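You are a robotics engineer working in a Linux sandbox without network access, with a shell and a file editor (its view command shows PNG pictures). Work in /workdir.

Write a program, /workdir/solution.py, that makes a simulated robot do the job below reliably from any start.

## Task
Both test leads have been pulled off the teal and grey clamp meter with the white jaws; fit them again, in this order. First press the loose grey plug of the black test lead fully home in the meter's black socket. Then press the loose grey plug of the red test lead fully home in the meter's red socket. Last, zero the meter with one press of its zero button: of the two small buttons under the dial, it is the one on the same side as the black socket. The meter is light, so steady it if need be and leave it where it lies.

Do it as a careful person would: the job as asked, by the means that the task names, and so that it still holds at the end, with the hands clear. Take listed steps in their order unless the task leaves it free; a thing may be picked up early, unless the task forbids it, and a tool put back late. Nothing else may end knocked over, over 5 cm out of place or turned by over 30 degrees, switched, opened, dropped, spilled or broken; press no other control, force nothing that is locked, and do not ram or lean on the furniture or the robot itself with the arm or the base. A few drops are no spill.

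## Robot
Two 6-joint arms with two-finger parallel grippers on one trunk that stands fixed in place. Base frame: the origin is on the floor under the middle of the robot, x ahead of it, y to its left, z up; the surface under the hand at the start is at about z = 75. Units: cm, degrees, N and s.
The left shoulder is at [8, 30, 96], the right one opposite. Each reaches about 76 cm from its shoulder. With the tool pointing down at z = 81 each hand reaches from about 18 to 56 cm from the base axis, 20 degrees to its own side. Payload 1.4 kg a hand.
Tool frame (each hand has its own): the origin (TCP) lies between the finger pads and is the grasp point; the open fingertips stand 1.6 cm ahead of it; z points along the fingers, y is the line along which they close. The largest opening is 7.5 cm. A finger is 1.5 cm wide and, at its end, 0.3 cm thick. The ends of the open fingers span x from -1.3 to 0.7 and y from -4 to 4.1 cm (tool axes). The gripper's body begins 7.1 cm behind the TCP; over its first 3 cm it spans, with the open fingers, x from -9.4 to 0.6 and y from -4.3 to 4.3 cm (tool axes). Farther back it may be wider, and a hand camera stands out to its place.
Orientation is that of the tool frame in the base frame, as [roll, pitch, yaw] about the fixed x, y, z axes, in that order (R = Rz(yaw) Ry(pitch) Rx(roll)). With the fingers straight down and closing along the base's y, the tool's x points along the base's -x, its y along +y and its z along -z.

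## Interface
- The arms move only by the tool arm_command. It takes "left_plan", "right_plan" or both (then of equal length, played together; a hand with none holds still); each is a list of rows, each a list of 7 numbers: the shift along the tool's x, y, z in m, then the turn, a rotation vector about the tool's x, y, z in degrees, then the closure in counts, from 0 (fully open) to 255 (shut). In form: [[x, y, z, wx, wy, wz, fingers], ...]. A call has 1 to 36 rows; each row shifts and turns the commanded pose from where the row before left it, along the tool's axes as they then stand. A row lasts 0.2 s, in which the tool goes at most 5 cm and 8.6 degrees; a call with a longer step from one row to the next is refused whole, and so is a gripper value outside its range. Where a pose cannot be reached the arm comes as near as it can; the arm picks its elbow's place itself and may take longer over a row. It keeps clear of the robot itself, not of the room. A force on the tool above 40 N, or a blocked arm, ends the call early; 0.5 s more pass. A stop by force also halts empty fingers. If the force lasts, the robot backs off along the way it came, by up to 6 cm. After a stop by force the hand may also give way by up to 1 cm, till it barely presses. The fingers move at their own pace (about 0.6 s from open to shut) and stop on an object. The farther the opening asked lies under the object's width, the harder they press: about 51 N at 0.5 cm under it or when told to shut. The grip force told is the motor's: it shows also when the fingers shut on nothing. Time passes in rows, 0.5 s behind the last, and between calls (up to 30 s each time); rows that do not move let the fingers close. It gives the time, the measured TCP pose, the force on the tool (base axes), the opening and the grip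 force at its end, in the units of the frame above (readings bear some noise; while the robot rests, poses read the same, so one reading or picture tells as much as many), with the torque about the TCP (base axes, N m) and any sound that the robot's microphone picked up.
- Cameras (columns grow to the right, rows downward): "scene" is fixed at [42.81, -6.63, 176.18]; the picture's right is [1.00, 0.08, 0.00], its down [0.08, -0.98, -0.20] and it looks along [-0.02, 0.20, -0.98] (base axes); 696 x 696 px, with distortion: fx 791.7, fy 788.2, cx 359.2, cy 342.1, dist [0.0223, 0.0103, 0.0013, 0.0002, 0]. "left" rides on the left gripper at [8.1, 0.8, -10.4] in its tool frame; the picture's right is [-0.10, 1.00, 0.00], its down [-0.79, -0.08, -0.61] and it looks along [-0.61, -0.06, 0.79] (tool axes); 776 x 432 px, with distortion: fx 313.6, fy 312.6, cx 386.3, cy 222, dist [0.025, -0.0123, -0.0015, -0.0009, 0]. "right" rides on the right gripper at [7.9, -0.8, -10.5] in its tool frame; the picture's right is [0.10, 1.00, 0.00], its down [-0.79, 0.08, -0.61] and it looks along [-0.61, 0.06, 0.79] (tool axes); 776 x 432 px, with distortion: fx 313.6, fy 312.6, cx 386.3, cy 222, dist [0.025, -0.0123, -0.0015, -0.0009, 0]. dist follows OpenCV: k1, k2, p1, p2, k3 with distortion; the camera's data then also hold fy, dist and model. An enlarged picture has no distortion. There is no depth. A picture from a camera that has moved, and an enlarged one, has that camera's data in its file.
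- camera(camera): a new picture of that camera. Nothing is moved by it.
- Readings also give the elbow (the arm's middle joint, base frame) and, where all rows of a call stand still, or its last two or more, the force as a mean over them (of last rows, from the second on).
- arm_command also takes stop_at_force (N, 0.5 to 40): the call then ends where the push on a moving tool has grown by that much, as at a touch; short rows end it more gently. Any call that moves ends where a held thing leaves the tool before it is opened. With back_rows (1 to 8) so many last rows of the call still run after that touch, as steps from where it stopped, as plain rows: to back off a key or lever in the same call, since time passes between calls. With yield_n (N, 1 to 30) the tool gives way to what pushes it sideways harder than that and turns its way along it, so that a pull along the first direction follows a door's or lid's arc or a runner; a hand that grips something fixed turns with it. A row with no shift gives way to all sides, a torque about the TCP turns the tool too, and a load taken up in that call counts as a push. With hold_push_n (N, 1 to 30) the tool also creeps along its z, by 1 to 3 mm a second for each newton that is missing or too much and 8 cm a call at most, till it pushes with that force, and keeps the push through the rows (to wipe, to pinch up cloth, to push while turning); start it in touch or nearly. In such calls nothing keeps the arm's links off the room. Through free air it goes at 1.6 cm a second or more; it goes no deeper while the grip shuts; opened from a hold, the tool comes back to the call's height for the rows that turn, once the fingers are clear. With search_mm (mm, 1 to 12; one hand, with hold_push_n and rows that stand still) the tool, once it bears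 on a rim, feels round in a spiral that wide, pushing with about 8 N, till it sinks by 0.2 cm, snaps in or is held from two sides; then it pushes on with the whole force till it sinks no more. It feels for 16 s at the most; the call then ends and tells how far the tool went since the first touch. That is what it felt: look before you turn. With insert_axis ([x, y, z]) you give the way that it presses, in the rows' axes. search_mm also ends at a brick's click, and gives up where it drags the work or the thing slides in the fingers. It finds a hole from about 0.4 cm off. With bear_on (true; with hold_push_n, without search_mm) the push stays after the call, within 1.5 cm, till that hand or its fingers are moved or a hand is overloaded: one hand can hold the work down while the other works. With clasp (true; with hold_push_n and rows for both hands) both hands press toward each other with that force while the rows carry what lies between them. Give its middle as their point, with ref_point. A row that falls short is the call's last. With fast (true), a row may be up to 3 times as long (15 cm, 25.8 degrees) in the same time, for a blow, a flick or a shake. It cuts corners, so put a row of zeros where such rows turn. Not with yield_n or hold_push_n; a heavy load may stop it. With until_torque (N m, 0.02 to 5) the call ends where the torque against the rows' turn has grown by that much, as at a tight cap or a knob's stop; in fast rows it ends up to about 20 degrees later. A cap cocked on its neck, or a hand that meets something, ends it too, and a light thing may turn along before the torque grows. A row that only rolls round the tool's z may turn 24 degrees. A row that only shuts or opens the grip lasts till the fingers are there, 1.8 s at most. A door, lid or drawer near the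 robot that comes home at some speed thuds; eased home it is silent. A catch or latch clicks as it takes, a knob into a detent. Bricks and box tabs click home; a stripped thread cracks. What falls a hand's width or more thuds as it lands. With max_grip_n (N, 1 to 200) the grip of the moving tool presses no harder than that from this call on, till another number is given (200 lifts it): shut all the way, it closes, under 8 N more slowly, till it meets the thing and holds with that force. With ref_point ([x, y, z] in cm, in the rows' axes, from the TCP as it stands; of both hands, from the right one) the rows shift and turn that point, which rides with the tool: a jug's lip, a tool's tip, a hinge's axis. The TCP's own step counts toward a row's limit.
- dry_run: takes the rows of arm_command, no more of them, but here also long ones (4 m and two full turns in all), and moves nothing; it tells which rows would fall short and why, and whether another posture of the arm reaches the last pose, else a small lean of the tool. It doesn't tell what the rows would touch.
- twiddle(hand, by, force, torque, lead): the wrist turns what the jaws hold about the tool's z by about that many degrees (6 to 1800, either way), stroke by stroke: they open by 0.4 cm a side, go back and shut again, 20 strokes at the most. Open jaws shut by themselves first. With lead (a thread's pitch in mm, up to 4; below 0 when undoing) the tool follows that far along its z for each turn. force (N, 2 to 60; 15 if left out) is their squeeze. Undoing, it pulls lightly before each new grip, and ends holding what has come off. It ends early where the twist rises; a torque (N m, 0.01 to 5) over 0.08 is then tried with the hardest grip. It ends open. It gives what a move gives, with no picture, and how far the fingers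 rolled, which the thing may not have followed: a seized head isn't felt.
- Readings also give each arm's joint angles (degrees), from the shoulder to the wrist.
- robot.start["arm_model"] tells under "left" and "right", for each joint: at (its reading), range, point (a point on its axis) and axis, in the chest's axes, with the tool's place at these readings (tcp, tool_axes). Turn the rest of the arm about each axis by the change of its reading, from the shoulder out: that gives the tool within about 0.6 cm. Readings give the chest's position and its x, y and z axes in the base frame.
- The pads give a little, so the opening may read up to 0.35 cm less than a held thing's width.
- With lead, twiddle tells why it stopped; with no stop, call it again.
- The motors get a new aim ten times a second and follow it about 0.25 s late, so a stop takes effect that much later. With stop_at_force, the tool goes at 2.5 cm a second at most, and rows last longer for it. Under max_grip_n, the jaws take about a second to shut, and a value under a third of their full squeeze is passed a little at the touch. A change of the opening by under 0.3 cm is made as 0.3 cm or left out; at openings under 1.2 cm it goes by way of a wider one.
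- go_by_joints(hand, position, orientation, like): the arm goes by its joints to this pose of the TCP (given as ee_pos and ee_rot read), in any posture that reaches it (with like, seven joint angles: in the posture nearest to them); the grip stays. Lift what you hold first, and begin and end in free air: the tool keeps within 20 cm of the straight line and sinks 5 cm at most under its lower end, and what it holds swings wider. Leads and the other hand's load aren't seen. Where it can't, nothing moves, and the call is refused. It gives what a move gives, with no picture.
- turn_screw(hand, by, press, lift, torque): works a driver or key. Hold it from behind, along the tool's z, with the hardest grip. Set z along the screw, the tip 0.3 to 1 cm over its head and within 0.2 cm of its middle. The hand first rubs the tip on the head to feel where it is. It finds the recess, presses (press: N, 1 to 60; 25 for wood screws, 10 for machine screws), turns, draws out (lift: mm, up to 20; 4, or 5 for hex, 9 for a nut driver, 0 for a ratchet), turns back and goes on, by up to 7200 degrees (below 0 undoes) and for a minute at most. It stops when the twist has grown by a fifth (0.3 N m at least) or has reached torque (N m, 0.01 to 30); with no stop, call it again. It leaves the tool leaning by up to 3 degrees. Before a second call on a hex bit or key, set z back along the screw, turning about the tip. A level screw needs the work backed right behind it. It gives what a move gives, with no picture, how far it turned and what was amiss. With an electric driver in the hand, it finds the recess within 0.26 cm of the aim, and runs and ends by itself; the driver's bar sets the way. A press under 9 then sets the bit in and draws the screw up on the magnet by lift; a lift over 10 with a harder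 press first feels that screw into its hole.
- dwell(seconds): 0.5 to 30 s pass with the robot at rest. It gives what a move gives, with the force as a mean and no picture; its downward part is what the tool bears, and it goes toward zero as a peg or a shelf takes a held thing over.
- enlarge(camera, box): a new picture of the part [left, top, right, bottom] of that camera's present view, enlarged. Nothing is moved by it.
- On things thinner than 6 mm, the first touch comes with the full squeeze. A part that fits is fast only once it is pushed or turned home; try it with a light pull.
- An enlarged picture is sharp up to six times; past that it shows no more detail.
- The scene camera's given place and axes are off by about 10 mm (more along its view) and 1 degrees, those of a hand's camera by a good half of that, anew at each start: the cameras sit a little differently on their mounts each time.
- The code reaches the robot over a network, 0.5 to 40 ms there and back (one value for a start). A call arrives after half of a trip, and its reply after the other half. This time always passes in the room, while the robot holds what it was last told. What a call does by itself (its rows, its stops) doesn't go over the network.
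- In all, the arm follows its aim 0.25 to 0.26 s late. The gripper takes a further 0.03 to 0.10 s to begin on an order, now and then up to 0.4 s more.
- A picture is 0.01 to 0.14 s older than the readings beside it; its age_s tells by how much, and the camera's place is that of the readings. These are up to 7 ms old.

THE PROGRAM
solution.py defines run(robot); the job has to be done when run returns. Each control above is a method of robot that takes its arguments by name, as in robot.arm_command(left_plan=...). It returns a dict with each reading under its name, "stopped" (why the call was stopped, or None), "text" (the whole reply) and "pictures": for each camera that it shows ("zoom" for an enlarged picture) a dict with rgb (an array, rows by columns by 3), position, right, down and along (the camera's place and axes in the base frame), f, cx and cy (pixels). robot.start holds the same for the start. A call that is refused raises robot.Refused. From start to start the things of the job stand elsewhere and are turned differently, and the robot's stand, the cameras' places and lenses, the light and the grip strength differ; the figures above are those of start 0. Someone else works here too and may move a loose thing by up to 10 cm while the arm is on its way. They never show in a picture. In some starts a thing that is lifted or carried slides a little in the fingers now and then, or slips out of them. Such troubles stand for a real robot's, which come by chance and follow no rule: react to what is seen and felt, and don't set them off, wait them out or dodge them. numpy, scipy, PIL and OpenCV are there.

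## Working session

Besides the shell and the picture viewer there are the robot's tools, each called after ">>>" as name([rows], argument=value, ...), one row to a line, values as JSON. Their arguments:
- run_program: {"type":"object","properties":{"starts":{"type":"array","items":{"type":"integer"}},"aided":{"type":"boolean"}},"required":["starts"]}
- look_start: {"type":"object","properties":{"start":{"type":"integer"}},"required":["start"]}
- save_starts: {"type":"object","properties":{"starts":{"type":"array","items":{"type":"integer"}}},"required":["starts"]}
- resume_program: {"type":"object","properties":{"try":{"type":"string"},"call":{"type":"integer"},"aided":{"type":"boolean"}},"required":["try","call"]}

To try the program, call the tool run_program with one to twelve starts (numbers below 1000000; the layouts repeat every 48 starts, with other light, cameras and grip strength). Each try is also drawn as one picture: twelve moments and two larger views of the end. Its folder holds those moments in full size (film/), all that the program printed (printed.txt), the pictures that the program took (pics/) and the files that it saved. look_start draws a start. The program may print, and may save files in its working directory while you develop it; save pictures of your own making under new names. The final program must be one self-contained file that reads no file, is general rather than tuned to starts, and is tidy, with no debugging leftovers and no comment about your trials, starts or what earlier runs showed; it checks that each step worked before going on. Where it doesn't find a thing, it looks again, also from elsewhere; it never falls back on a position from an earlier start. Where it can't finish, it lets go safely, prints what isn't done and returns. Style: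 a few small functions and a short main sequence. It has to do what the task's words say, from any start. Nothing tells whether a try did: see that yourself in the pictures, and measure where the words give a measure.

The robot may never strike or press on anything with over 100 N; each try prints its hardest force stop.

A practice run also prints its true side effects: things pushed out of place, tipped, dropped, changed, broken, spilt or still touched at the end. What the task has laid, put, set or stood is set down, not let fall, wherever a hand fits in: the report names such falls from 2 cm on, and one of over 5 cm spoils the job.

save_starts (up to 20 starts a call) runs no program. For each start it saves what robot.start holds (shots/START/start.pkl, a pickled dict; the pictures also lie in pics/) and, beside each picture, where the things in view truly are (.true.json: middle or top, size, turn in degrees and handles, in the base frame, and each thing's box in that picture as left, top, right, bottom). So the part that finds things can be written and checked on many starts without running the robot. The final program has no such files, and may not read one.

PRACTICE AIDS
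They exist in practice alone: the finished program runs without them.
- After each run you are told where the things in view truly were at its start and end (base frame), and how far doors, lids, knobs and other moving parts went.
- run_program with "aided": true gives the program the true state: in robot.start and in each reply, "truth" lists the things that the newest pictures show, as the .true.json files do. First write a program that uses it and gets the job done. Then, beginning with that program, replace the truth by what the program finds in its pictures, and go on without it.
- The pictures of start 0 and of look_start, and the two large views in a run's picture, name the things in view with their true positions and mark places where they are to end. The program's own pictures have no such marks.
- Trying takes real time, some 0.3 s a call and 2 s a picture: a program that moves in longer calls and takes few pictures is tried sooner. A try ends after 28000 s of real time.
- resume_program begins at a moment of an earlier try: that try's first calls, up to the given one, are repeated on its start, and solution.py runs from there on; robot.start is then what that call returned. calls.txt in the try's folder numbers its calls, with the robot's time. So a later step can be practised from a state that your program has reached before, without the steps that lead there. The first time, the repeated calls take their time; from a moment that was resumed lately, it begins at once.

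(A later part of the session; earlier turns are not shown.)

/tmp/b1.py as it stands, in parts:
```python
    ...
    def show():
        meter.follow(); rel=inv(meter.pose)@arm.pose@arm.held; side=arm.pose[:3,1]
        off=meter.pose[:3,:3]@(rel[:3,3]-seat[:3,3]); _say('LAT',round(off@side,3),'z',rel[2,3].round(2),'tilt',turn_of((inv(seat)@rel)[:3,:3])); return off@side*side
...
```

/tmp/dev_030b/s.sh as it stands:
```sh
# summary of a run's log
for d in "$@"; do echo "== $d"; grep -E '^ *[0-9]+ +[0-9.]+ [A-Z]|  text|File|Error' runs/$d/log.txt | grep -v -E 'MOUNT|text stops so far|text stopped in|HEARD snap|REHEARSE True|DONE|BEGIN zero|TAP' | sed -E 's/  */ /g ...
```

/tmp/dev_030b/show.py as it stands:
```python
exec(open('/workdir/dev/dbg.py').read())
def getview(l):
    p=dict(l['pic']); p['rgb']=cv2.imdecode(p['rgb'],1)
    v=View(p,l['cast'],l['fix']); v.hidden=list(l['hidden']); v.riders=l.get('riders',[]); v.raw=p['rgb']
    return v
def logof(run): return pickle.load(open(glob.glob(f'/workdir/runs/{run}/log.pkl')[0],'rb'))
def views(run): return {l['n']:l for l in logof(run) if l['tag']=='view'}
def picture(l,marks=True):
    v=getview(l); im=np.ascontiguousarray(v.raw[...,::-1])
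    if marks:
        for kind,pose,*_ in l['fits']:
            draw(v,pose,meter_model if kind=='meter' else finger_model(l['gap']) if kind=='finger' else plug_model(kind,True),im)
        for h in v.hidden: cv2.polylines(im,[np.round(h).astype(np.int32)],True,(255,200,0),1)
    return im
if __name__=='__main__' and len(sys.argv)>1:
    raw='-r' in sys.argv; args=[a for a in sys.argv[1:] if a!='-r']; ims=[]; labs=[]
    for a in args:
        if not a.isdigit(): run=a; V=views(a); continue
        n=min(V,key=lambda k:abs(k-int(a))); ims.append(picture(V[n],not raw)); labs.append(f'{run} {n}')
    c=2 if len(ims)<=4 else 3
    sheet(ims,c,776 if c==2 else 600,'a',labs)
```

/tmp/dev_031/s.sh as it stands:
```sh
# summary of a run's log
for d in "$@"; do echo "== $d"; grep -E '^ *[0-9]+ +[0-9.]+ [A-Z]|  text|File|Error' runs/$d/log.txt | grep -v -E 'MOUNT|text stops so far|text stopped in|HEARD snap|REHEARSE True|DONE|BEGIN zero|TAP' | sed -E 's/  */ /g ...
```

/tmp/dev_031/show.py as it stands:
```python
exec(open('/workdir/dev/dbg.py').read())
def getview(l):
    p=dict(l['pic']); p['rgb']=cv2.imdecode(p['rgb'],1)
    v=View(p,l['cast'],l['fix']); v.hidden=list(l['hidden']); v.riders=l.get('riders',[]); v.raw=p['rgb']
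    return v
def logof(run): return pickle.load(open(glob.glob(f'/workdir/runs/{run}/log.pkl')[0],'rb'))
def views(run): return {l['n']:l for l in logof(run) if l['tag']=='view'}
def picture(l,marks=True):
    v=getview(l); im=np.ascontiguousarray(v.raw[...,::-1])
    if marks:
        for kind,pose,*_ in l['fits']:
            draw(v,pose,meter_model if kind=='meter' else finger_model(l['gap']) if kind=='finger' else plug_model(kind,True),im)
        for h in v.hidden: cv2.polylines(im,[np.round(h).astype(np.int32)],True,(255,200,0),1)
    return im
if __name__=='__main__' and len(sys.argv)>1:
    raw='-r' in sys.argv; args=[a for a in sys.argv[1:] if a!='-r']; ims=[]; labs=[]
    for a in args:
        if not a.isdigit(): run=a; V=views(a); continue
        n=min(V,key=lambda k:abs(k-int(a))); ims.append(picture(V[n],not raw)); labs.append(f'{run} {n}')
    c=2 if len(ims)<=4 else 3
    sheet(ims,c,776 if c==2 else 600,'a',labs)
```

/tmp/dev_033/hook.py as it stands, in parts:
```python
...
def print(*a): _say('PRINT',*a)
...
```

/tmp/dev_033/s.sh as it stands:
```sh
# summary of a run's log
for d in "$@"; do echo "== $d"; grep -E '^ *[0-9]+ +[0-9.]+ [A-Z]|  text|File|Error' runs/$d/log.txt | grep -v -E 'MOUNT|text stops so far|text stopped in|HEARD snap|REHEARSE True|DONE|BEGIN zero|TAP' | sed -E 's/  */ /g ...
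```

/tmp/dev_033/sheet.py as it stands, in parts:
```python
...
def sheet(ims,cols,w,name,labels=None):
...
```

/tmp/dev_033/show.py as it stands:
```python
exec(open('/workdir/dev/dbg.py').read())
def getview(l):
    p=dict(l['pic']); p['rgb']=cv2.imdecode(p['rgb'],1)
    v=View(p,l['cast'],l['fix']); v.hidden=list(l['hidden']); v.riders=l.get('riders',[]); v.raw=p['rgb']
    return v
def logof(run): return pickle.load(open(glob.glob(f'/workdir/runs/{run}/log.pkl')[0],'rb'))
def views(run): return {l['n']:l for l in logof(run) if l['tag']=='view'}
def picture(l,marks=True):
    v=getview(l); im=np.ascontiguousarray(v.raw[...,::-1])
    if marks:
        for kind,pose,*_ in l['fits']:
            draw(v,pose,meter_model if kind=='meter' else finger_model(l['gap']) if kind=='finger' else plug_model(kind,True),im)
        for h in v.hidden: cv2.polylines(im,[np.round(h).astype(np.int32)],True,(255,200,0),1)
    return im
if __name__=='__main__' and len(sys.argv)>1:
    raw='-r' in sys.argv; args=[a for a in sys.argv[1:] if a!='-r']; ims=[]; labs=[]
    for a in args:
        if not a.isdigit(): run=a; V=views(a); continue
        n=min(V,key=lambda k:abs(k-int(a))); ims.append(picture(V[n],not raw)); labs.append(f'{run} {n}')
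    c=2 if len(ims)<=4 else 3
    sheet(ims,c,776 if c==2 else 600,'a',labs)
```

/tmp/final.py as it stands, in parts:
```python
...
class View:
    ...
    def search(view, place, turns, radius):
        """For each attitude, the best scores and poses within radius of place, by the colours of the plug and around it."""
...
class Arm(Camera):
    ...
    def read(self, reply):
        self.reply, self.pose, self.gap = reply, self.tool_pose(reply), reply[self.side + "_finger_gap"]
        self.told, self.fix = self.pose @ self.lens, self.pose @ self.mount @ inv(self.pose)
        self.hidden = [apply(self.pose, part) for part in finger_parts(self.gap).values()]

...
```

```bash
cd /workdir; awk '$1>=159 && $1<=167' runs/037_start194/log.txt | cut -c1-200;  awk '$1>=90 && $1<=101' runs/037_start194/log.txt | cut -c1-200; awk '$1>=94 && $1<=101' runs/037_start228/log.txt | cut -c1-200; python3 - <<'E'
import glob,re
for f in sorted(glob.glob('runs/03[0137]*/log.txt')):
    L=open(f).read().split('\n')
    i=[k for k,l in enumerate(L) if l.endswith(' TAP')]
    for k in i:
        seg=L[k:]; j=next((q for q,l in enumerate(seg) if 'HEARD' in l),None)
        if j is None: continue
        nud=sum('nudge' in l for l in seg[:j]); mv=[l for l in seg[:j+2] if ' move ' in l]
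        prev=[l for l in L[:k] if ' move ' in l][-1]
        z=lambda l: float(re.search(r'\[([^]]*)\]',l).group(1).split()[2])
        zs=[z(prev)]+[z(l) for l in mv]
        print(f.split('/')[1],seg[j].count('click'),'nudges',nud,'dips',len(mv)-nud,' '.join(f'{a-b:.2f}' for a,b in zip(zs,zs[1:]))[:110])
E
```

```text
159 269.3  fit scene meter [47.3   0.83 77.96] z[0.01 0.03 1.  ] h-37 0.78 370 moved [-0.03  0.09 -0.14] 0
159 269.3 SURVEY [47.29  0.85 78.1 ] z[0.01 0.03 1.  ] h-37 ['black', 'red'] False
159 269.3 BEGIN zero_meter
160 275.3   move l 16 [48.98  2.03 86.21] h57 t9 r-10 lag [ 0.07 -0.08 -0.76] F [-7.6  5.8 -0.1] gap 0.0 lee15
161 275.3  fit left meter [46.52  2.18 78.04] z[0.06 0.02 1.  ] h-35 0.91 373 moved [ 0.03 -0.7   0.11] 3
161 275.3  settle [ 1.27 -0.35 -3.2 ] 3.2
162 280.4   move l 9 [50.56  1.62 83.42] h60 t8 r-10 lag [-0.24  0.04 -1.18] F [ 0.  -0.5  2.3] gap 0.0 lee13
163 280.4  fit left meter [46.74  2.29 78.07] z[0.05 0.01 1.  ] h-34 0.93 281 moved [0.22 0.11 0.03] 1
163 280.4  nudge [-0.26  0.16 -2.86]
164 282.6   move l 7 [50.21  1.87 80.42] h60 t8 r-10 lag [-0.24  0.   -1.06] F [-2.5  0.1  1.1] gap 0.0 lee16
165 282.6  fit left meter [46.84  2.27 78.04] z[0.05 0.01 1.  ] h-34 0.86 233 moved [ 0.1  -0.01 -0.04] 0
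165 282.6 TAP
165 282.6  nudge [ 0.18 -0.11 -0.31]
166 283.8 HEARD click, click
166 283.8   move l 2 [50.08  1.93 79.68] h60 t8 r-9 lag [ 0.07 -0.17 -0.64] F [-5.8  2.9  0.1] gap 0.0 lee16
167 284.8   move l 1 [51.3   1.31 85.76] h60 t8 r-16 lag [ 0.17 -0.2   0.16] F [-5.9  3.1 -1.4] gap 0.0 lee16
167 284.8 DONE zero_meter
 90 164.4   move l 9 [31.7  -8.91 79.3 ] h-154 t2 r-1 lag [-0.12  0.18 -0.5 ] F [-1.4  2.4  0.9] gap 2.58 lee12
 91 164.4  fit left red [31.75 -8.75 75.2 ] z[ 0.05 -0.01  1.  ] h-154 0.88 153 moved [-0.01 -0.   -0.07] 1
 91 164.4  nudge [-0.1   0.03 -2.27]
 92 166.9   move l 9 [31.63 -8.92 77.16] h-154 t2 r-1 lag [-0.17  0.27 -0.64] F [-0.5  0.   0.9] gap 2.58 lee12
 93 168.2   move l 3 [31.54 -8.89 77.06] h-155 t2 r-1 lag [-0.08  0.24 -0.54] F [0.1 0.7 1.6] gap 0.99 lee12
 93 168.2 TAKEN 0.99
 94 169.3   move l 3 [30.28 -8.57 78.7 ] h-155 t2 r-3 lag [ 0.1  -0.6   1.06] F [ 3.2 -6.1 -2.5] gap 0.99 lee9
 95 169.3  fit left red [30.32 -8.38 76.74] z[ 0.05 -0.04  1.  ] h-155 0.77 67 moved [-0.07  0.02 -0.  ] 1
 96 171.1   move l 5 [35.97 -9.92 84.39] h-154 t2 r-1 lag [ 0.11  0.03 -0.15] F [-12.2  13.8  11.4] gap 0.99 lee6
 97 171.1  fit left red [35.97 -9.89 82.72] z[0.07 0.   1.  ] h-161 0.30 25 moved [-0.06 -0.11  0.29] 7
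 97 171.1  fit left red [36.05 -9.75 82.46] z[-0.24 -0.17  0.95] h-159 0.46 37 moved [ 0.46  0.27 -0.28] 21
 97 171.1  fit left red [36.09 -9.76 82.46] z[-0.29 -0.17  0.94] h-159 0.53 41 moved [ 0.88  0.38 -0.3 ] 23
 98 176.6 STOPPED stopped in row 7 (left hand): the force on the tool passed its limit at 40 N (the readings are from after the stop); the commanded pose is now the measured one
 98 176.6   text stopped in row 7 (left hand): the force on the tool passed its limit at 40 N (the readings are from after the stop); the commanded pose is now the measured one
 98 176.6 PRINT Starting this step again: the left arm has stopped in row 7 (left hand): the force on the tool passed its limit at 40 N (the readings are from after the stop); the commanded pose is no
 98 176.6 BEGIN lay_down
 99 178.5   move l 2 [44.22  1.48 85.04] h-144 t4 r-3 lag [-0.   -0.01  0.46] F [ 2.1 -3.2  0.7] gap 0.99 lee9
100 180.2   move l 6 [36.05 -4.74 85.04] h-144 t5 r-1 lag [-0.13 -0.27  0.46] F [ 4.9 -4.6  0.2] gap 0.99 lee18
100 180.2  settle [-0.11 -0.29 -6.54] 1.2
101 182.8   move l 10 [35.86 -5.33 79.58] h-144 t5 r1 lag [ 0.01 -0.06 -0.61] F [-4.1  5.6  2.1] gap 0.99 lee22
101 182.8  nudge [-0.  -0.  -0.6]
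 94 143.2   move r 8 [53.61 -5.42 81.36] h89 t30 r7 lag [0.32 0.38 1.14] F [12.4  3.8 -1.9] gap 0.97 lee-0
 95 143.2  fit right red [53.43 -4.92 79.38] z[ 0.12 -0.03  0.99] h-95 0.76 60 moved [ 0.03  0.06 -0.05] 1
 96 143.2  fit right meter [53.48 -9.02 81.1 ] z[0.15 0.29 0.95] h97 0.18 29 moved [ 1.34 -4.1   3.3 ] 15
 96 143.2  fit right meter [52.63 -5.02 77.8 ] z[0.12 0.04 0.99] h91 0.03 5 moved [ 0.49 -0.11 -0.01] 1
 97 143.2  fit right meter [51.77 -5.13 76.76] z[0.13 0.07 0.99] h91 0.71 139 moved [-0.37 -0.21 -1.04] 2
 97 143.2   base [ 0.   -0.09  2.83]
 97 143.2  nudge [-0.18 -0.12 -0.75]
 98 148.1   move r 3 [54.76 -5.06 82.81] h89 t32 r2 lag [-1.05 -0.12 -1.11] F [-13.5  -5.2   0.4] gap 0.97 lee1
 98 148.1 PRINT Lifting the plug again: something is in the hand's way.
 99 150.2 STOPPED stopped in row 6 (right hand): the arm was blocked; the commanded pose is now the measured one
 99 150.2   text stopped in row 6 (right hand): the arm was blocked; the commanded pose is now the measured one
 99 150.2 PRINT Starting this step again: the right arm has stopped in row 6 (right hand): the arm was blocked; the commanded pose is now the measured one.
 99 150.2 BEGIN lay_down
100 151.7   move r 1 [49.6  -5.73 87.26] h89 t29 r6 lag [-0.08  0.01  0.03] F [-4.8 -2.  -3. ] gap 0.97 lee10
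101 153.4   move r 6 [39.73 -8.33 84.87] h89 t25 r1 lag [0.34 0.33 0.74] F [ 0.4 -0.9 -2.1] gap 0.97 lee44
101 153.4  settle [ 0.37  0.34 -6.26] 1.1
030_start36 1 nudges 3 dips 2 0.27 0.31 0.13 0.31 -0.03
030_start37 1 nudges 2 dips 8 0.09 0.37 0.05 0.22 0.02 -0.01 0.00 0.02 0.01 0.04
030_start38 1 nudges 2 dips 7 0.50 0.26 0.12 -0.02 0.09 0.06 0.04 0.00 0.07
030_start39 1 nudges 1 dips 9 0.48 0.02 -0.01 0.17 0.04 0.13 0.02 0.00 0.02 0.00
030_start40 1 nudges 1 dips 9 0.43 0.14 0.09 0.05 0.00 0.02 -0.01 0.01 0.00 0.09
030_start41 1 nudges 2 dips 4 0.24 0.16 0.05 0.14 0.01 0.10
030_start43 1 nudges 2 dips 6 0.15 0.33 0.01 -0.01 0.08 -0.01 0.04 0.07
030_start44 1 nudges 2 dips 8 0.57 0.17 -0.01 0.07 0.01 0.09 0.13 0.03 0.00 0.07
030_start46 1 nudges 3 dips 5 0.15 0.05 0.30 0.04 0.00 0.02 0.00 0.10
030_start47 1 nudges 1 dips 4 0.40 -0.01 0.23 0.04 0.04
031_start60 1 nudges 1 dips 7 0.47 0.02 0.18 0.11 -0.01 0.02 0.02 0.05
031_start71 1 nudges 1 dips 7 0.51 0.00 0.09 0.05 0.05 0.00 0.23 -0.02
031_start74 1 nudges 2 dips 8 0.10 0.12 0.00 0.05 0.30 -0.01 0.01 0.01 0.03 0.03
031_start75 1 nudges 3 dips 5 0.36 0.09 0.12 0.12 0.10 0.04 0.01 0.10
031_start76 1 nudges 3 dips 4 0.36 0.22 0.35 0.00 0.11 0.08 0.19
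031_start77 1 nudges 2 dips 9 0.22 0.30 0.01 0.19 -0.02 0.22 -0.06 0.07 -0.03 0.02 0.01
031_start80 1 nudges 3 dips 2 0.38 0.22 0.25 0.10 0.14
031_start84 1 nudges 2 dips 7 0.28 0.62 0.15 0.01 0.03 0.00 0.01 0.00 0.09
031_start87 1 nudges 2 dips 7 0.19 0.24 0.09 0.22 -0.03 0.04 -0.01 0.01 0.10
031_start90 1 nudges 3 dips 3 0.27 0.27 0.44 0.01 -0.01 0.09
033_start101 1 nudges 2 dips 11 0.18 0.73 0.01 0.06 0.05 0.00 -0.02 0.02 0.06 -0.01 -0.02 0.01 0.08
033_start124 1 nudges 2 dips 5 0.30 0.32 0.18 0.00 0.04 -0.01 0.07
033_start130 1 nudges 2 dips 7 0.42 0.33 0.09 0.05 0.11 0.03 -0.05 0.05 0.04
033_start132 1 nudges 2 dips 3 0.38 0.38 0.00 0.04 0.18
033_start138 1 nudges 2 dips 0 0.34 0.58
033_start143 2 nudges 3 dips 7 0.28 0.05 0.58 0.04 0.00 0.01 -0.05 0.03 0.02 0.10
033_start99 1 nudges 1 dips 10 0.23 0.13 -0.04 -0.02 0.02 0.11 -0.02 0.00 0.00 0.02 0.14
037_start192 1 nudges 1 dips 7 0.21 0.25 -0.02 0.10 0.02 0.01 0.00 0.06
037_start194 2 nudges 1 dips 0 0.74
037_start197 1 nudges 1 dips 11 0.32 0.03 -0.09 0.02 0.06 0.08 0.07 0.01 -0.02 0.00 0.02 0.03
037_start201 1 nudges 5 dips 48 0.31 0.55 0.08 0.08 0.09 0.07 0.03 0.03 -0.04 0.05 0.01 0.02 0.01 -0.02 0.03 0.02 0.00 -0.02 0.03 0.02 0.00 -0
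037_start201 1 nudges 2 dips 4 0.51 0.45 0.07 0.03 0.04 0.18
037_start211 1 nudges 1 dips 5 0.17 0.25 -0.06 0.04 0.06 0.17
037_start217 1 nudges 1 dips 8 0.29 0.16 -0.02 0.04 0.20 0.02 0.01 0.01 0.07
037_start228 1 nudges 1 dips 7 0.51 0.00 0.04 0.10 0.06 0.07 0.05 0.20
037_start236 1 nudges 2 dips 8 0.41 0.29 0.36 -0.01 0.03 0.03 0.01 0.02 0.00 0.03
```

```bash
cd /workdir; W=300 N=70 sh dev/s.sh 037_start194 037_start228 | grep -v -E 'REHEARSE'; awk '$1>=76 && $1<=94' runs/037_start228/log.txt | cut -c1-200 | grep -v 'fit right red'; python3 - <<'E'
import sys; sys.argv=sys.argv[:1]
exec(open('dev/show.py').read().split("if __name__")[0])
ims=[cv2.imread('runs/037_start194/film/08_180s.png'),picture(views('037_start194')[97],False)]
V=views('037_start228'); ims+=[picture(V[min(V,key=lambda k:abs(k-n))],False) for n in (88,96)]
sheet(ims,2,776,'a',['194 180s','194 97','228 88','228 96'])
E
```

```text
== 037_start194

13 SURVEY [47.69 -0.32 78.1 ] h-31 
22 PLUG black [38.06 -4.8 75.13] h36 free 3 ease 172 lacks 14 
24 GRASP right seat [37.38 -1.83 75.29] h35 cost 5.2 flip 0 h33 t11 r6 right 0 | 31 TAKEN 0.99 | 33 BEGIN draw_lead | 53 CARRY yaw 126 sl0 h83 t29 r1 | 66 PRESS 17 | 71 INSERT True
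75 SURVEY [47.33 0.74 78.1 ] h-37 
85 PLUG red [31.49 -9.78 75.47] h-154 ease 1 
87 GRASP left seat [31.41 -8.78 75.13] h-155 cost 5.1 flip 0 h-155 t1 r-2 right 0 | 93 TAKEN 0.99
98 STOPPED stopped in row 7 (left hand): the force on the tool passed its limit at 40 N (the readings are from after the stop); the commanded pose is now the measured one
98 PRINT AGAIN: the left arm has stopped in row 7 (left hand): the force on the tool passed its limit at 40 N (the readings are from after the stop); the commanded pose is now the measured one. | 98 BEGIN lay_down
108 SURVEY [47.33 0.74 78.1 ] h-37 
117 PLUG red [30.2 -6.97 75.08] h-164 ease 0 
119 GRASP left seat [29.74 -5.17 75.04] h-160 cost 17.8 flip 0 h-160 t-3 r1 right 10 | 130 TAKEN 0.99 | 137 CARRY yaw -108 sl0 h-139 t3 r-2 | 150 PRESS 17 | 155 INSERT True
159 SURVEY [47.29 0.85 78.1 ] h-37  | 166 HEARD click, click
172 SURVEY [47.29 0.85 78.1 ] h-37  | 172 END
== 037_start228

13 SURVEY [51.4 -1.33 78.1 ] h91 
22 PLUG black [41.9 -1.69 75.19] h-3 ease -133 
24 GRASP left seat [41.65 -5.58 75.87] h-5 cost 12.3 flip 0 h-9 t30 r17 right 10 | 32 TAKEN 0.99 | 39 CARRY yaw 168 sl0 h-93 t45 r-2 | 55 PRESS 17 | 60 INSERT True
65 SURVEY [51.28 -1.3 78.1 ] h91 
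74 PLUG red [32.95 -5.73 75.04] h146 ease 33  CROSSED
76 GRASP right seat [ 33.1 -11.16 75.47] h146 cost 17.3 flip 1 h-34 t35 r-2 right 10 | 82 TAKEN 0.97 | 89 CARRY yaw 174 sl4 h94 t29 r1
98 PRINT Lifting the plug again: something is in the hand's way.
99 STOPPED stopped in row 6 (right hand): the arm was blocked; the commanded pose is now the measured one
99 PRINT AGAIN: the right arm has stopped in row 6 (right hand): the arm was blocked; the commanded pose is now the measured one. | 99 BEGIN lay_down
112 SURVEY [46.32 -1.17 78.1 ] h72 
121 PLUG red [36.07 -4.99 75.18] h-171 ease -5 
123 GRASP right seat [ 35.74 -10.09 75. ] h-172 cost 23.1 flip 1 h10 t8 r-8 right 28 | 129 TAKEN 0.97 | 136 CARRY yaw -174 sl0 h79 t17 r4 | 161 PRESS 17 | 166 INSERT True
170 SURVEY [46.31 -1.16 78.1 ] h72  | 186 HEARD click
192 SURVEY [46.31 -1.16 78.1 ] h72  | 192 END
 76 107.9 GRASP right seat [ 33.1  -11.16  75.47] z[0.04 0.23 0.97] h146 cost 17.3 flip 1 h-34 t35 r-2 right 10
 76 107.9  settle [-0.11 -3.85 -3.36] 2.4
 77 115.5   move r 10 [ 32.77 -10.15  80.02] h-34 t36 r-2 lag [-0.2  -0.16 -0.41] F [-0.2  1.   1.8] gap 2.93 lee5
 78 115.5  nudge [-0.31 -0.07 -1.02]
 79 117.1   move r 4 [ 32.47 -10.21  79.07] h-34 t36 r-2 lag [-0.2  -0.19 -0.49] F [0.5 0.4 1.9] gap 2.93 lee4
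 80 117.1  nudge [ 0.16 -0.12 -2.35]
 81 119.5   move r 9 [ 32.69 -10.35  76.65] h-34 t36 r-1 lag [-0.3  -0.22 -0.44] F [-0.2  0.6  1.2] gap 2.93 lee4
 82 120.8   move r 3 [ 32.68 -10.34  76.65] h-34 t36 r-1 lag [-0.29 -0.23 -0.44] F [-0.7 -0.6  2. ] gap 0.97 lee4
 82 120.8 TAKEN 0.97
 83 122.1   move r 4 [ 34.57 -12.65  78.86] h-34 t35 r-3 lag [0.47 0.32 0.55] F [-0.1  0.5 -2.6] gap 0.97 lee12
 85 123.8   move r 5 [ 38.31 -14.95  83.26] h-34 t35 r-3 lag [0.45 0.17 0.63] F [-2.7 -1.5 -1.8] gap 0.97 lee24
 87 129.5   move r 25 [50.86 -7.8  85.39] h94 t29 r1 lag [ 0.25  0.14 -0.26] F [0.2 0.9 0.1] gap 0.97 lee12
 88 129.5  fit right meter [51.35 -5.5  77.4 ] z[0.1  0.04 0.99] h91 0.87 226 moved [-0.08 -0.2  -1.13] 6
 89 129.5 CARRY yaw 174 sl4 h94 t29 r1
 89 129.5  settle [ 1.93  1.81 -4.1 ] 6.3
 90 137.2   move r 11 [52.94 -6.11 80.17] h89 t30 r6 lag [0.19 0.28 0.86] F [ 4.   0.5 -0.6] gap 0.97 lee4
 92 137.2  fit right meter [50.67 -5.92 78.48] z[0.23 0.18 0.96] h94 0.10 14 moved [-0.68 -0.42  1.08] 11
 92 137.2  fit right meter [51.35 -5.5  77.4 ] z[0.1  0.04 0.99] h91 0.00 0 moved [0. 0. 0.] 0
 93 137.2  fit right meter [52.14 -4.91 77.81] z[0.11 0.05 0.99] h91 0.65 79 moved [0.8  0.59 0.41] 1
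 93 137.2   base [-0.79  0.67  0.47]
 93 137.2  settle [0.83 0.79 1.46] 0.4
 94 143.2   move r 8 [53.61 -5.42 81.36] h89 t30 r7 lag [0.32 0.38 1.14] F [12.4  3.8 -1.9] gap 0.97 lee-0
```

View /workdir/viz/a.png

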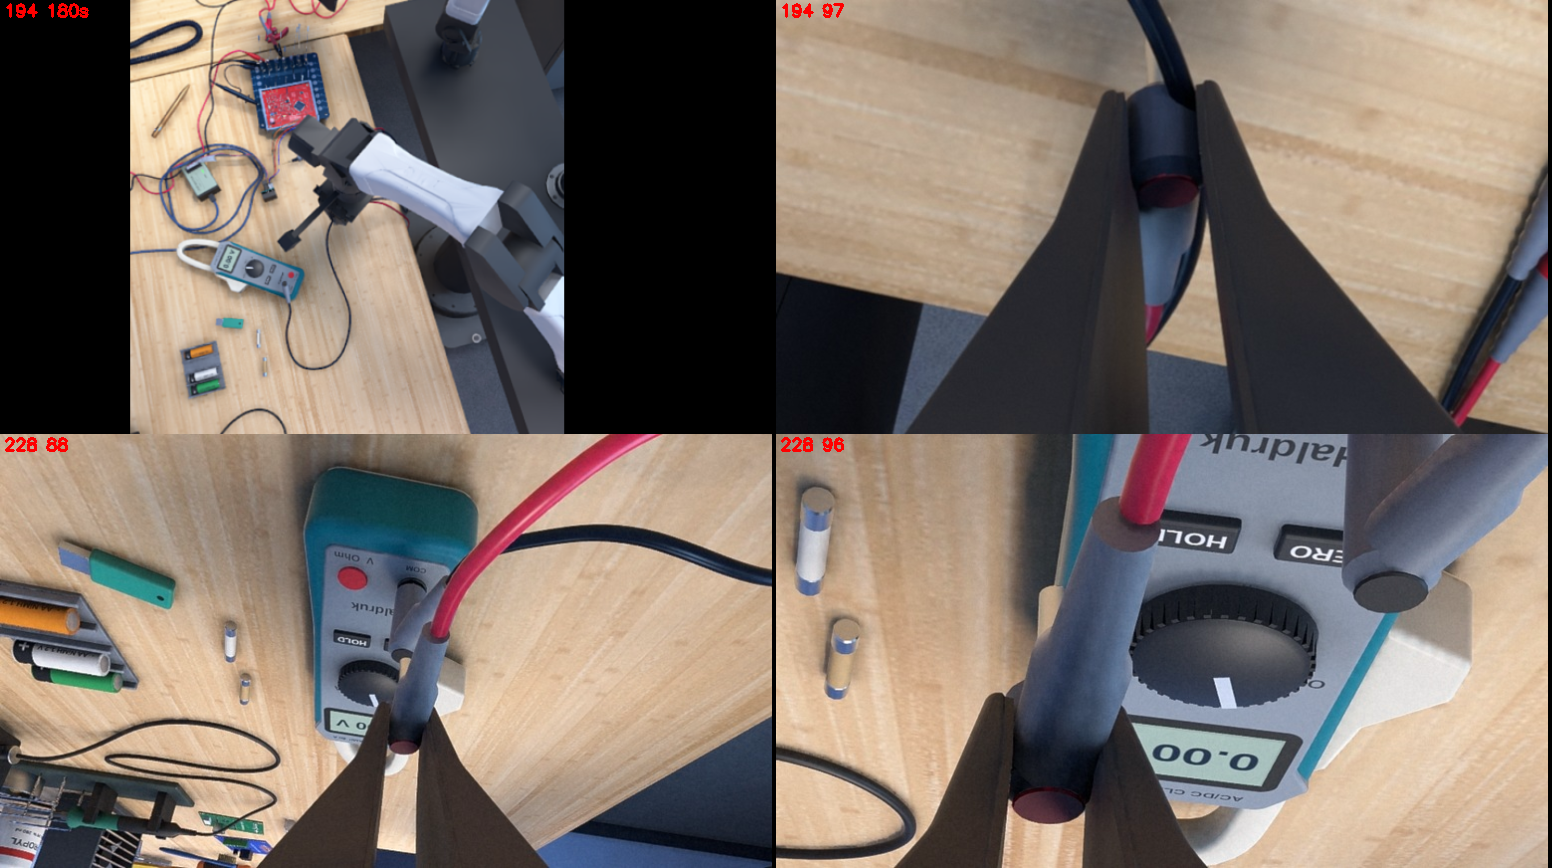

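```bash
cd /workdir; cat dev/p1_geom.py dev/p2_shapes.py
```

```text
"""Fits both test leads to the clamp meter, black before red, and then presses its zero button."""
from functools import partial
from itertools import product
from typing import Callable, NamedTuple

import cv2
import numpy as np
from scipy.optimize import least_squares, nnls
from scipy.spatial.transform import Rotation

X, Y, Z = np.eye(3)
inv, norm = np.linalg.inv, np.linalg.norm


class Trouble(Exception):
    """A step did not work this time."""


def need(value, trouble):
    if value is None or isinstance(value, (bool, np.bool_)) and not value:
        raise Trouble(trouble)
    return value


# ---------------------------------------------------------------- geometry (cm, degrees; poses may come in stacks)

def unit(v):
    return v / norm(v, axis=-1, keepdims=True)


def turn(vector):
    return Rotation.from_rotvec(np.reshape(vector, (-1, 3)), degrees=True).as_matrix().reshape(*np.shape(vector), 3)


def spin(degrees, axis):
    return turn(np.multiply.outer(degrees, axis))


def turn_of(R):
    return Rotation.from_matrix(R).as_rotvec(degrees=True)


def frame(origin=(0, 0, 0), R=np.eye(3)):
    T = np.zeros((*np.broadcast_shapes(np.shape(origin)[:-1], R.shape[:-2]), 4, 4))
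    T[..., :3, :3], T[..., :3, 3], T[..., 3, 3] = R, origin, 1
    return T


def apply(T, points):
    origin = T[..., :3, 3] if np.ndim(points) == 1 else T[..., None, :3, 3]
    return np.asarray(points, float) @ T[..., :3, :3].swapaxes(-1, -2) + origin


def shifted(T, by):
    return frame(T[..., :3, 3] + by, T[..., :3, :3])


def level(T):
    """The same place and heading, with z straight up."""
    return frame(T[..., :3, 3], spin(bearing(T[..., :3, 0]), Z))


def angle(a, b):
    return np.degrees(np.arccos(np.clip((unit(a) * unit(b)).sum(-1), -1, 1)))


def degrees_between(A, B):
    return np.degrees(np.arccos(np.clip(((A * B)[..., :3, :3].sum((-1, -2)) - 1) / 2, -1, 1)))


def bearing(v):
    return np.degrees(np.arctan2(v[..., 1], v[..., 0]))


def ramp(value, zero, one):
    return np.clip((value - zero) / (one - zero), 0, 1)


def grid(*axes):
    """Every combination of the values, one array for each axis."""
    return np.array(list(product(*axes)), float).T


def balls(points, radius=0.0):
    return np.concatenate([points, np.broadcast_to(radius, points.shape[:-1])[..., None]], -1)


def clearance(things, solids):
    """The gap between balls and solids, which are boxes with rounded edges: pose, lowest corner, highest corner, radius."""
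    gaps = np.full(things.shape[:-2], np.inf)
    for pose, low, high, radius in solids:
        local = apply(inv(pose), things[..., :3])
        beyond = np.maximum(low - local, local - high)
        gaps = np.minimum(gaps, (norm(np.maximum(beyond, 0), axis=-1) + np.minimum(beyond.max(-1), 0) - things[..., 3]).min(-1) - radius)
    return gaps


def apart(a, b):
    a, b = a[..., :, None, :], b[..., None, :, :]
    return (norm(a[..., :3] - b[..., :3], axis=-1) - a[..., 3] - b[..., 3]).min((-1, -2))


# ---------------------------------------------------------------- shapes, as sets of convex parts

def rings(profile, axis=Z, origin=(0, 0, 0)):
    """A turned part from (place along the axis, radius) pairs."""
    a = np.linspace(0, 2 * np.pi, 32, endpoint=False)[:, None]
    circle = np.cos(a) * Y + np.sin(a) * np.cross(axis, Y)
    return np.vstack([origin + s * axis + r * circle for s, r in profile])


def block(xs, ys, zs):
    return np.array(list(product(xs, ys, zs)), float)


def plug_parts(height, tail_height, neck, length):
    """Origin under the barrel, z up the barrel, x along the tail."""
    up = tail_height * Z
    return {"barrel": rings([(0, 0.35), (0.2, 0.55), (height - 0.229, 0.55), (height - 0.023, 0.416)]),
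            "cap": rings([(height - 0.023, 0.416), (height, 0.416)]),
            "neck": rings([(0, 0.513), (neck, 0.513), (neck + 0.218, 0.394)], X, up),
            "tail": rings([(neck + 0.218, 0.394), (length, 0.295)], X, up),
            "lead": rings([(length, 0.18), (length + 0.7, 0.18)], X, up)}


def finger_parts(gap):
    """Both fingers in the tool frame: the slim end of each, and its thick root."""
    def section(side, z, front, thickness):
        pad, rear = gap / 2 + 0.015 * (1.45 - z), -0.57 - 0.79 * (1.45 - z)
        return [(front, side * pad, z), (front, side * (pad + thickness), z), (rear, side * pad, z), (rear, side * (pad + 0.3), z)]

    parts = {}
    for side in (-1, 1):
        kink = section(side, -1.264, 0.705, 0.726)
        parts["end", side] = np.array(section(side, 1.45, 0.69, 0.288) + kink)
        parts["root", side] = np.array(kink + section(side, -3.15, 0.79, 1.392))
    return parts


TABLE = 75.0
PLUG_SIZES = {"black": (2.903, 2.38, 1.613, 3.24), "red": (1.591, 1.061, 2.066, 4.105)}
RIVAL = {"black": "red", "red": "black"}
BODY = ("barrel", "neck", "tail")
PLUGS = {colour: plug_parts(*sizes) for colour, sizes in PLUG_SIZES.items()}

# The meter's origin is on its face between the sockets, with x toward the jaws and z out of the face.
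SOCKETS = {"black": 0.99 * Y, "red": -1.21 * Y}
SEATED = 0.2
JAWS = block((14.5, 22), (-2.6, 2.6), (-1.2,))
ZERO = np.array([3.5, 1.1, 0.146])
METER = {**{colour: rings([(0, 0.54), (0.08, 0.54)], Z, place) for colour, place in SOCKETS.items()},
         "zero": block((3.15, 3.85), (0.305, 1.895), (0, 0.146)),
         "hold": block((3.15, 3.85), (-1.895, -0.305), (0, 0.146)),
         "dial": rings([(0, 1.627), (0.55, 1.627)], Z, 6.5 * X),
         "bezel": block((9.96, 13.05), (-2.4, 2.4), (0, 0.05)),
         "screen": block((10.3, 12.705), (-2.056, 2.056), (0.05,)),
         "panel": np.vstack([block((x,), (-y, y), (-0.155, 0)) for x, y in ((-1.26, 2.16), (4.09, 2.487), (13.5, 2.62))])}
```

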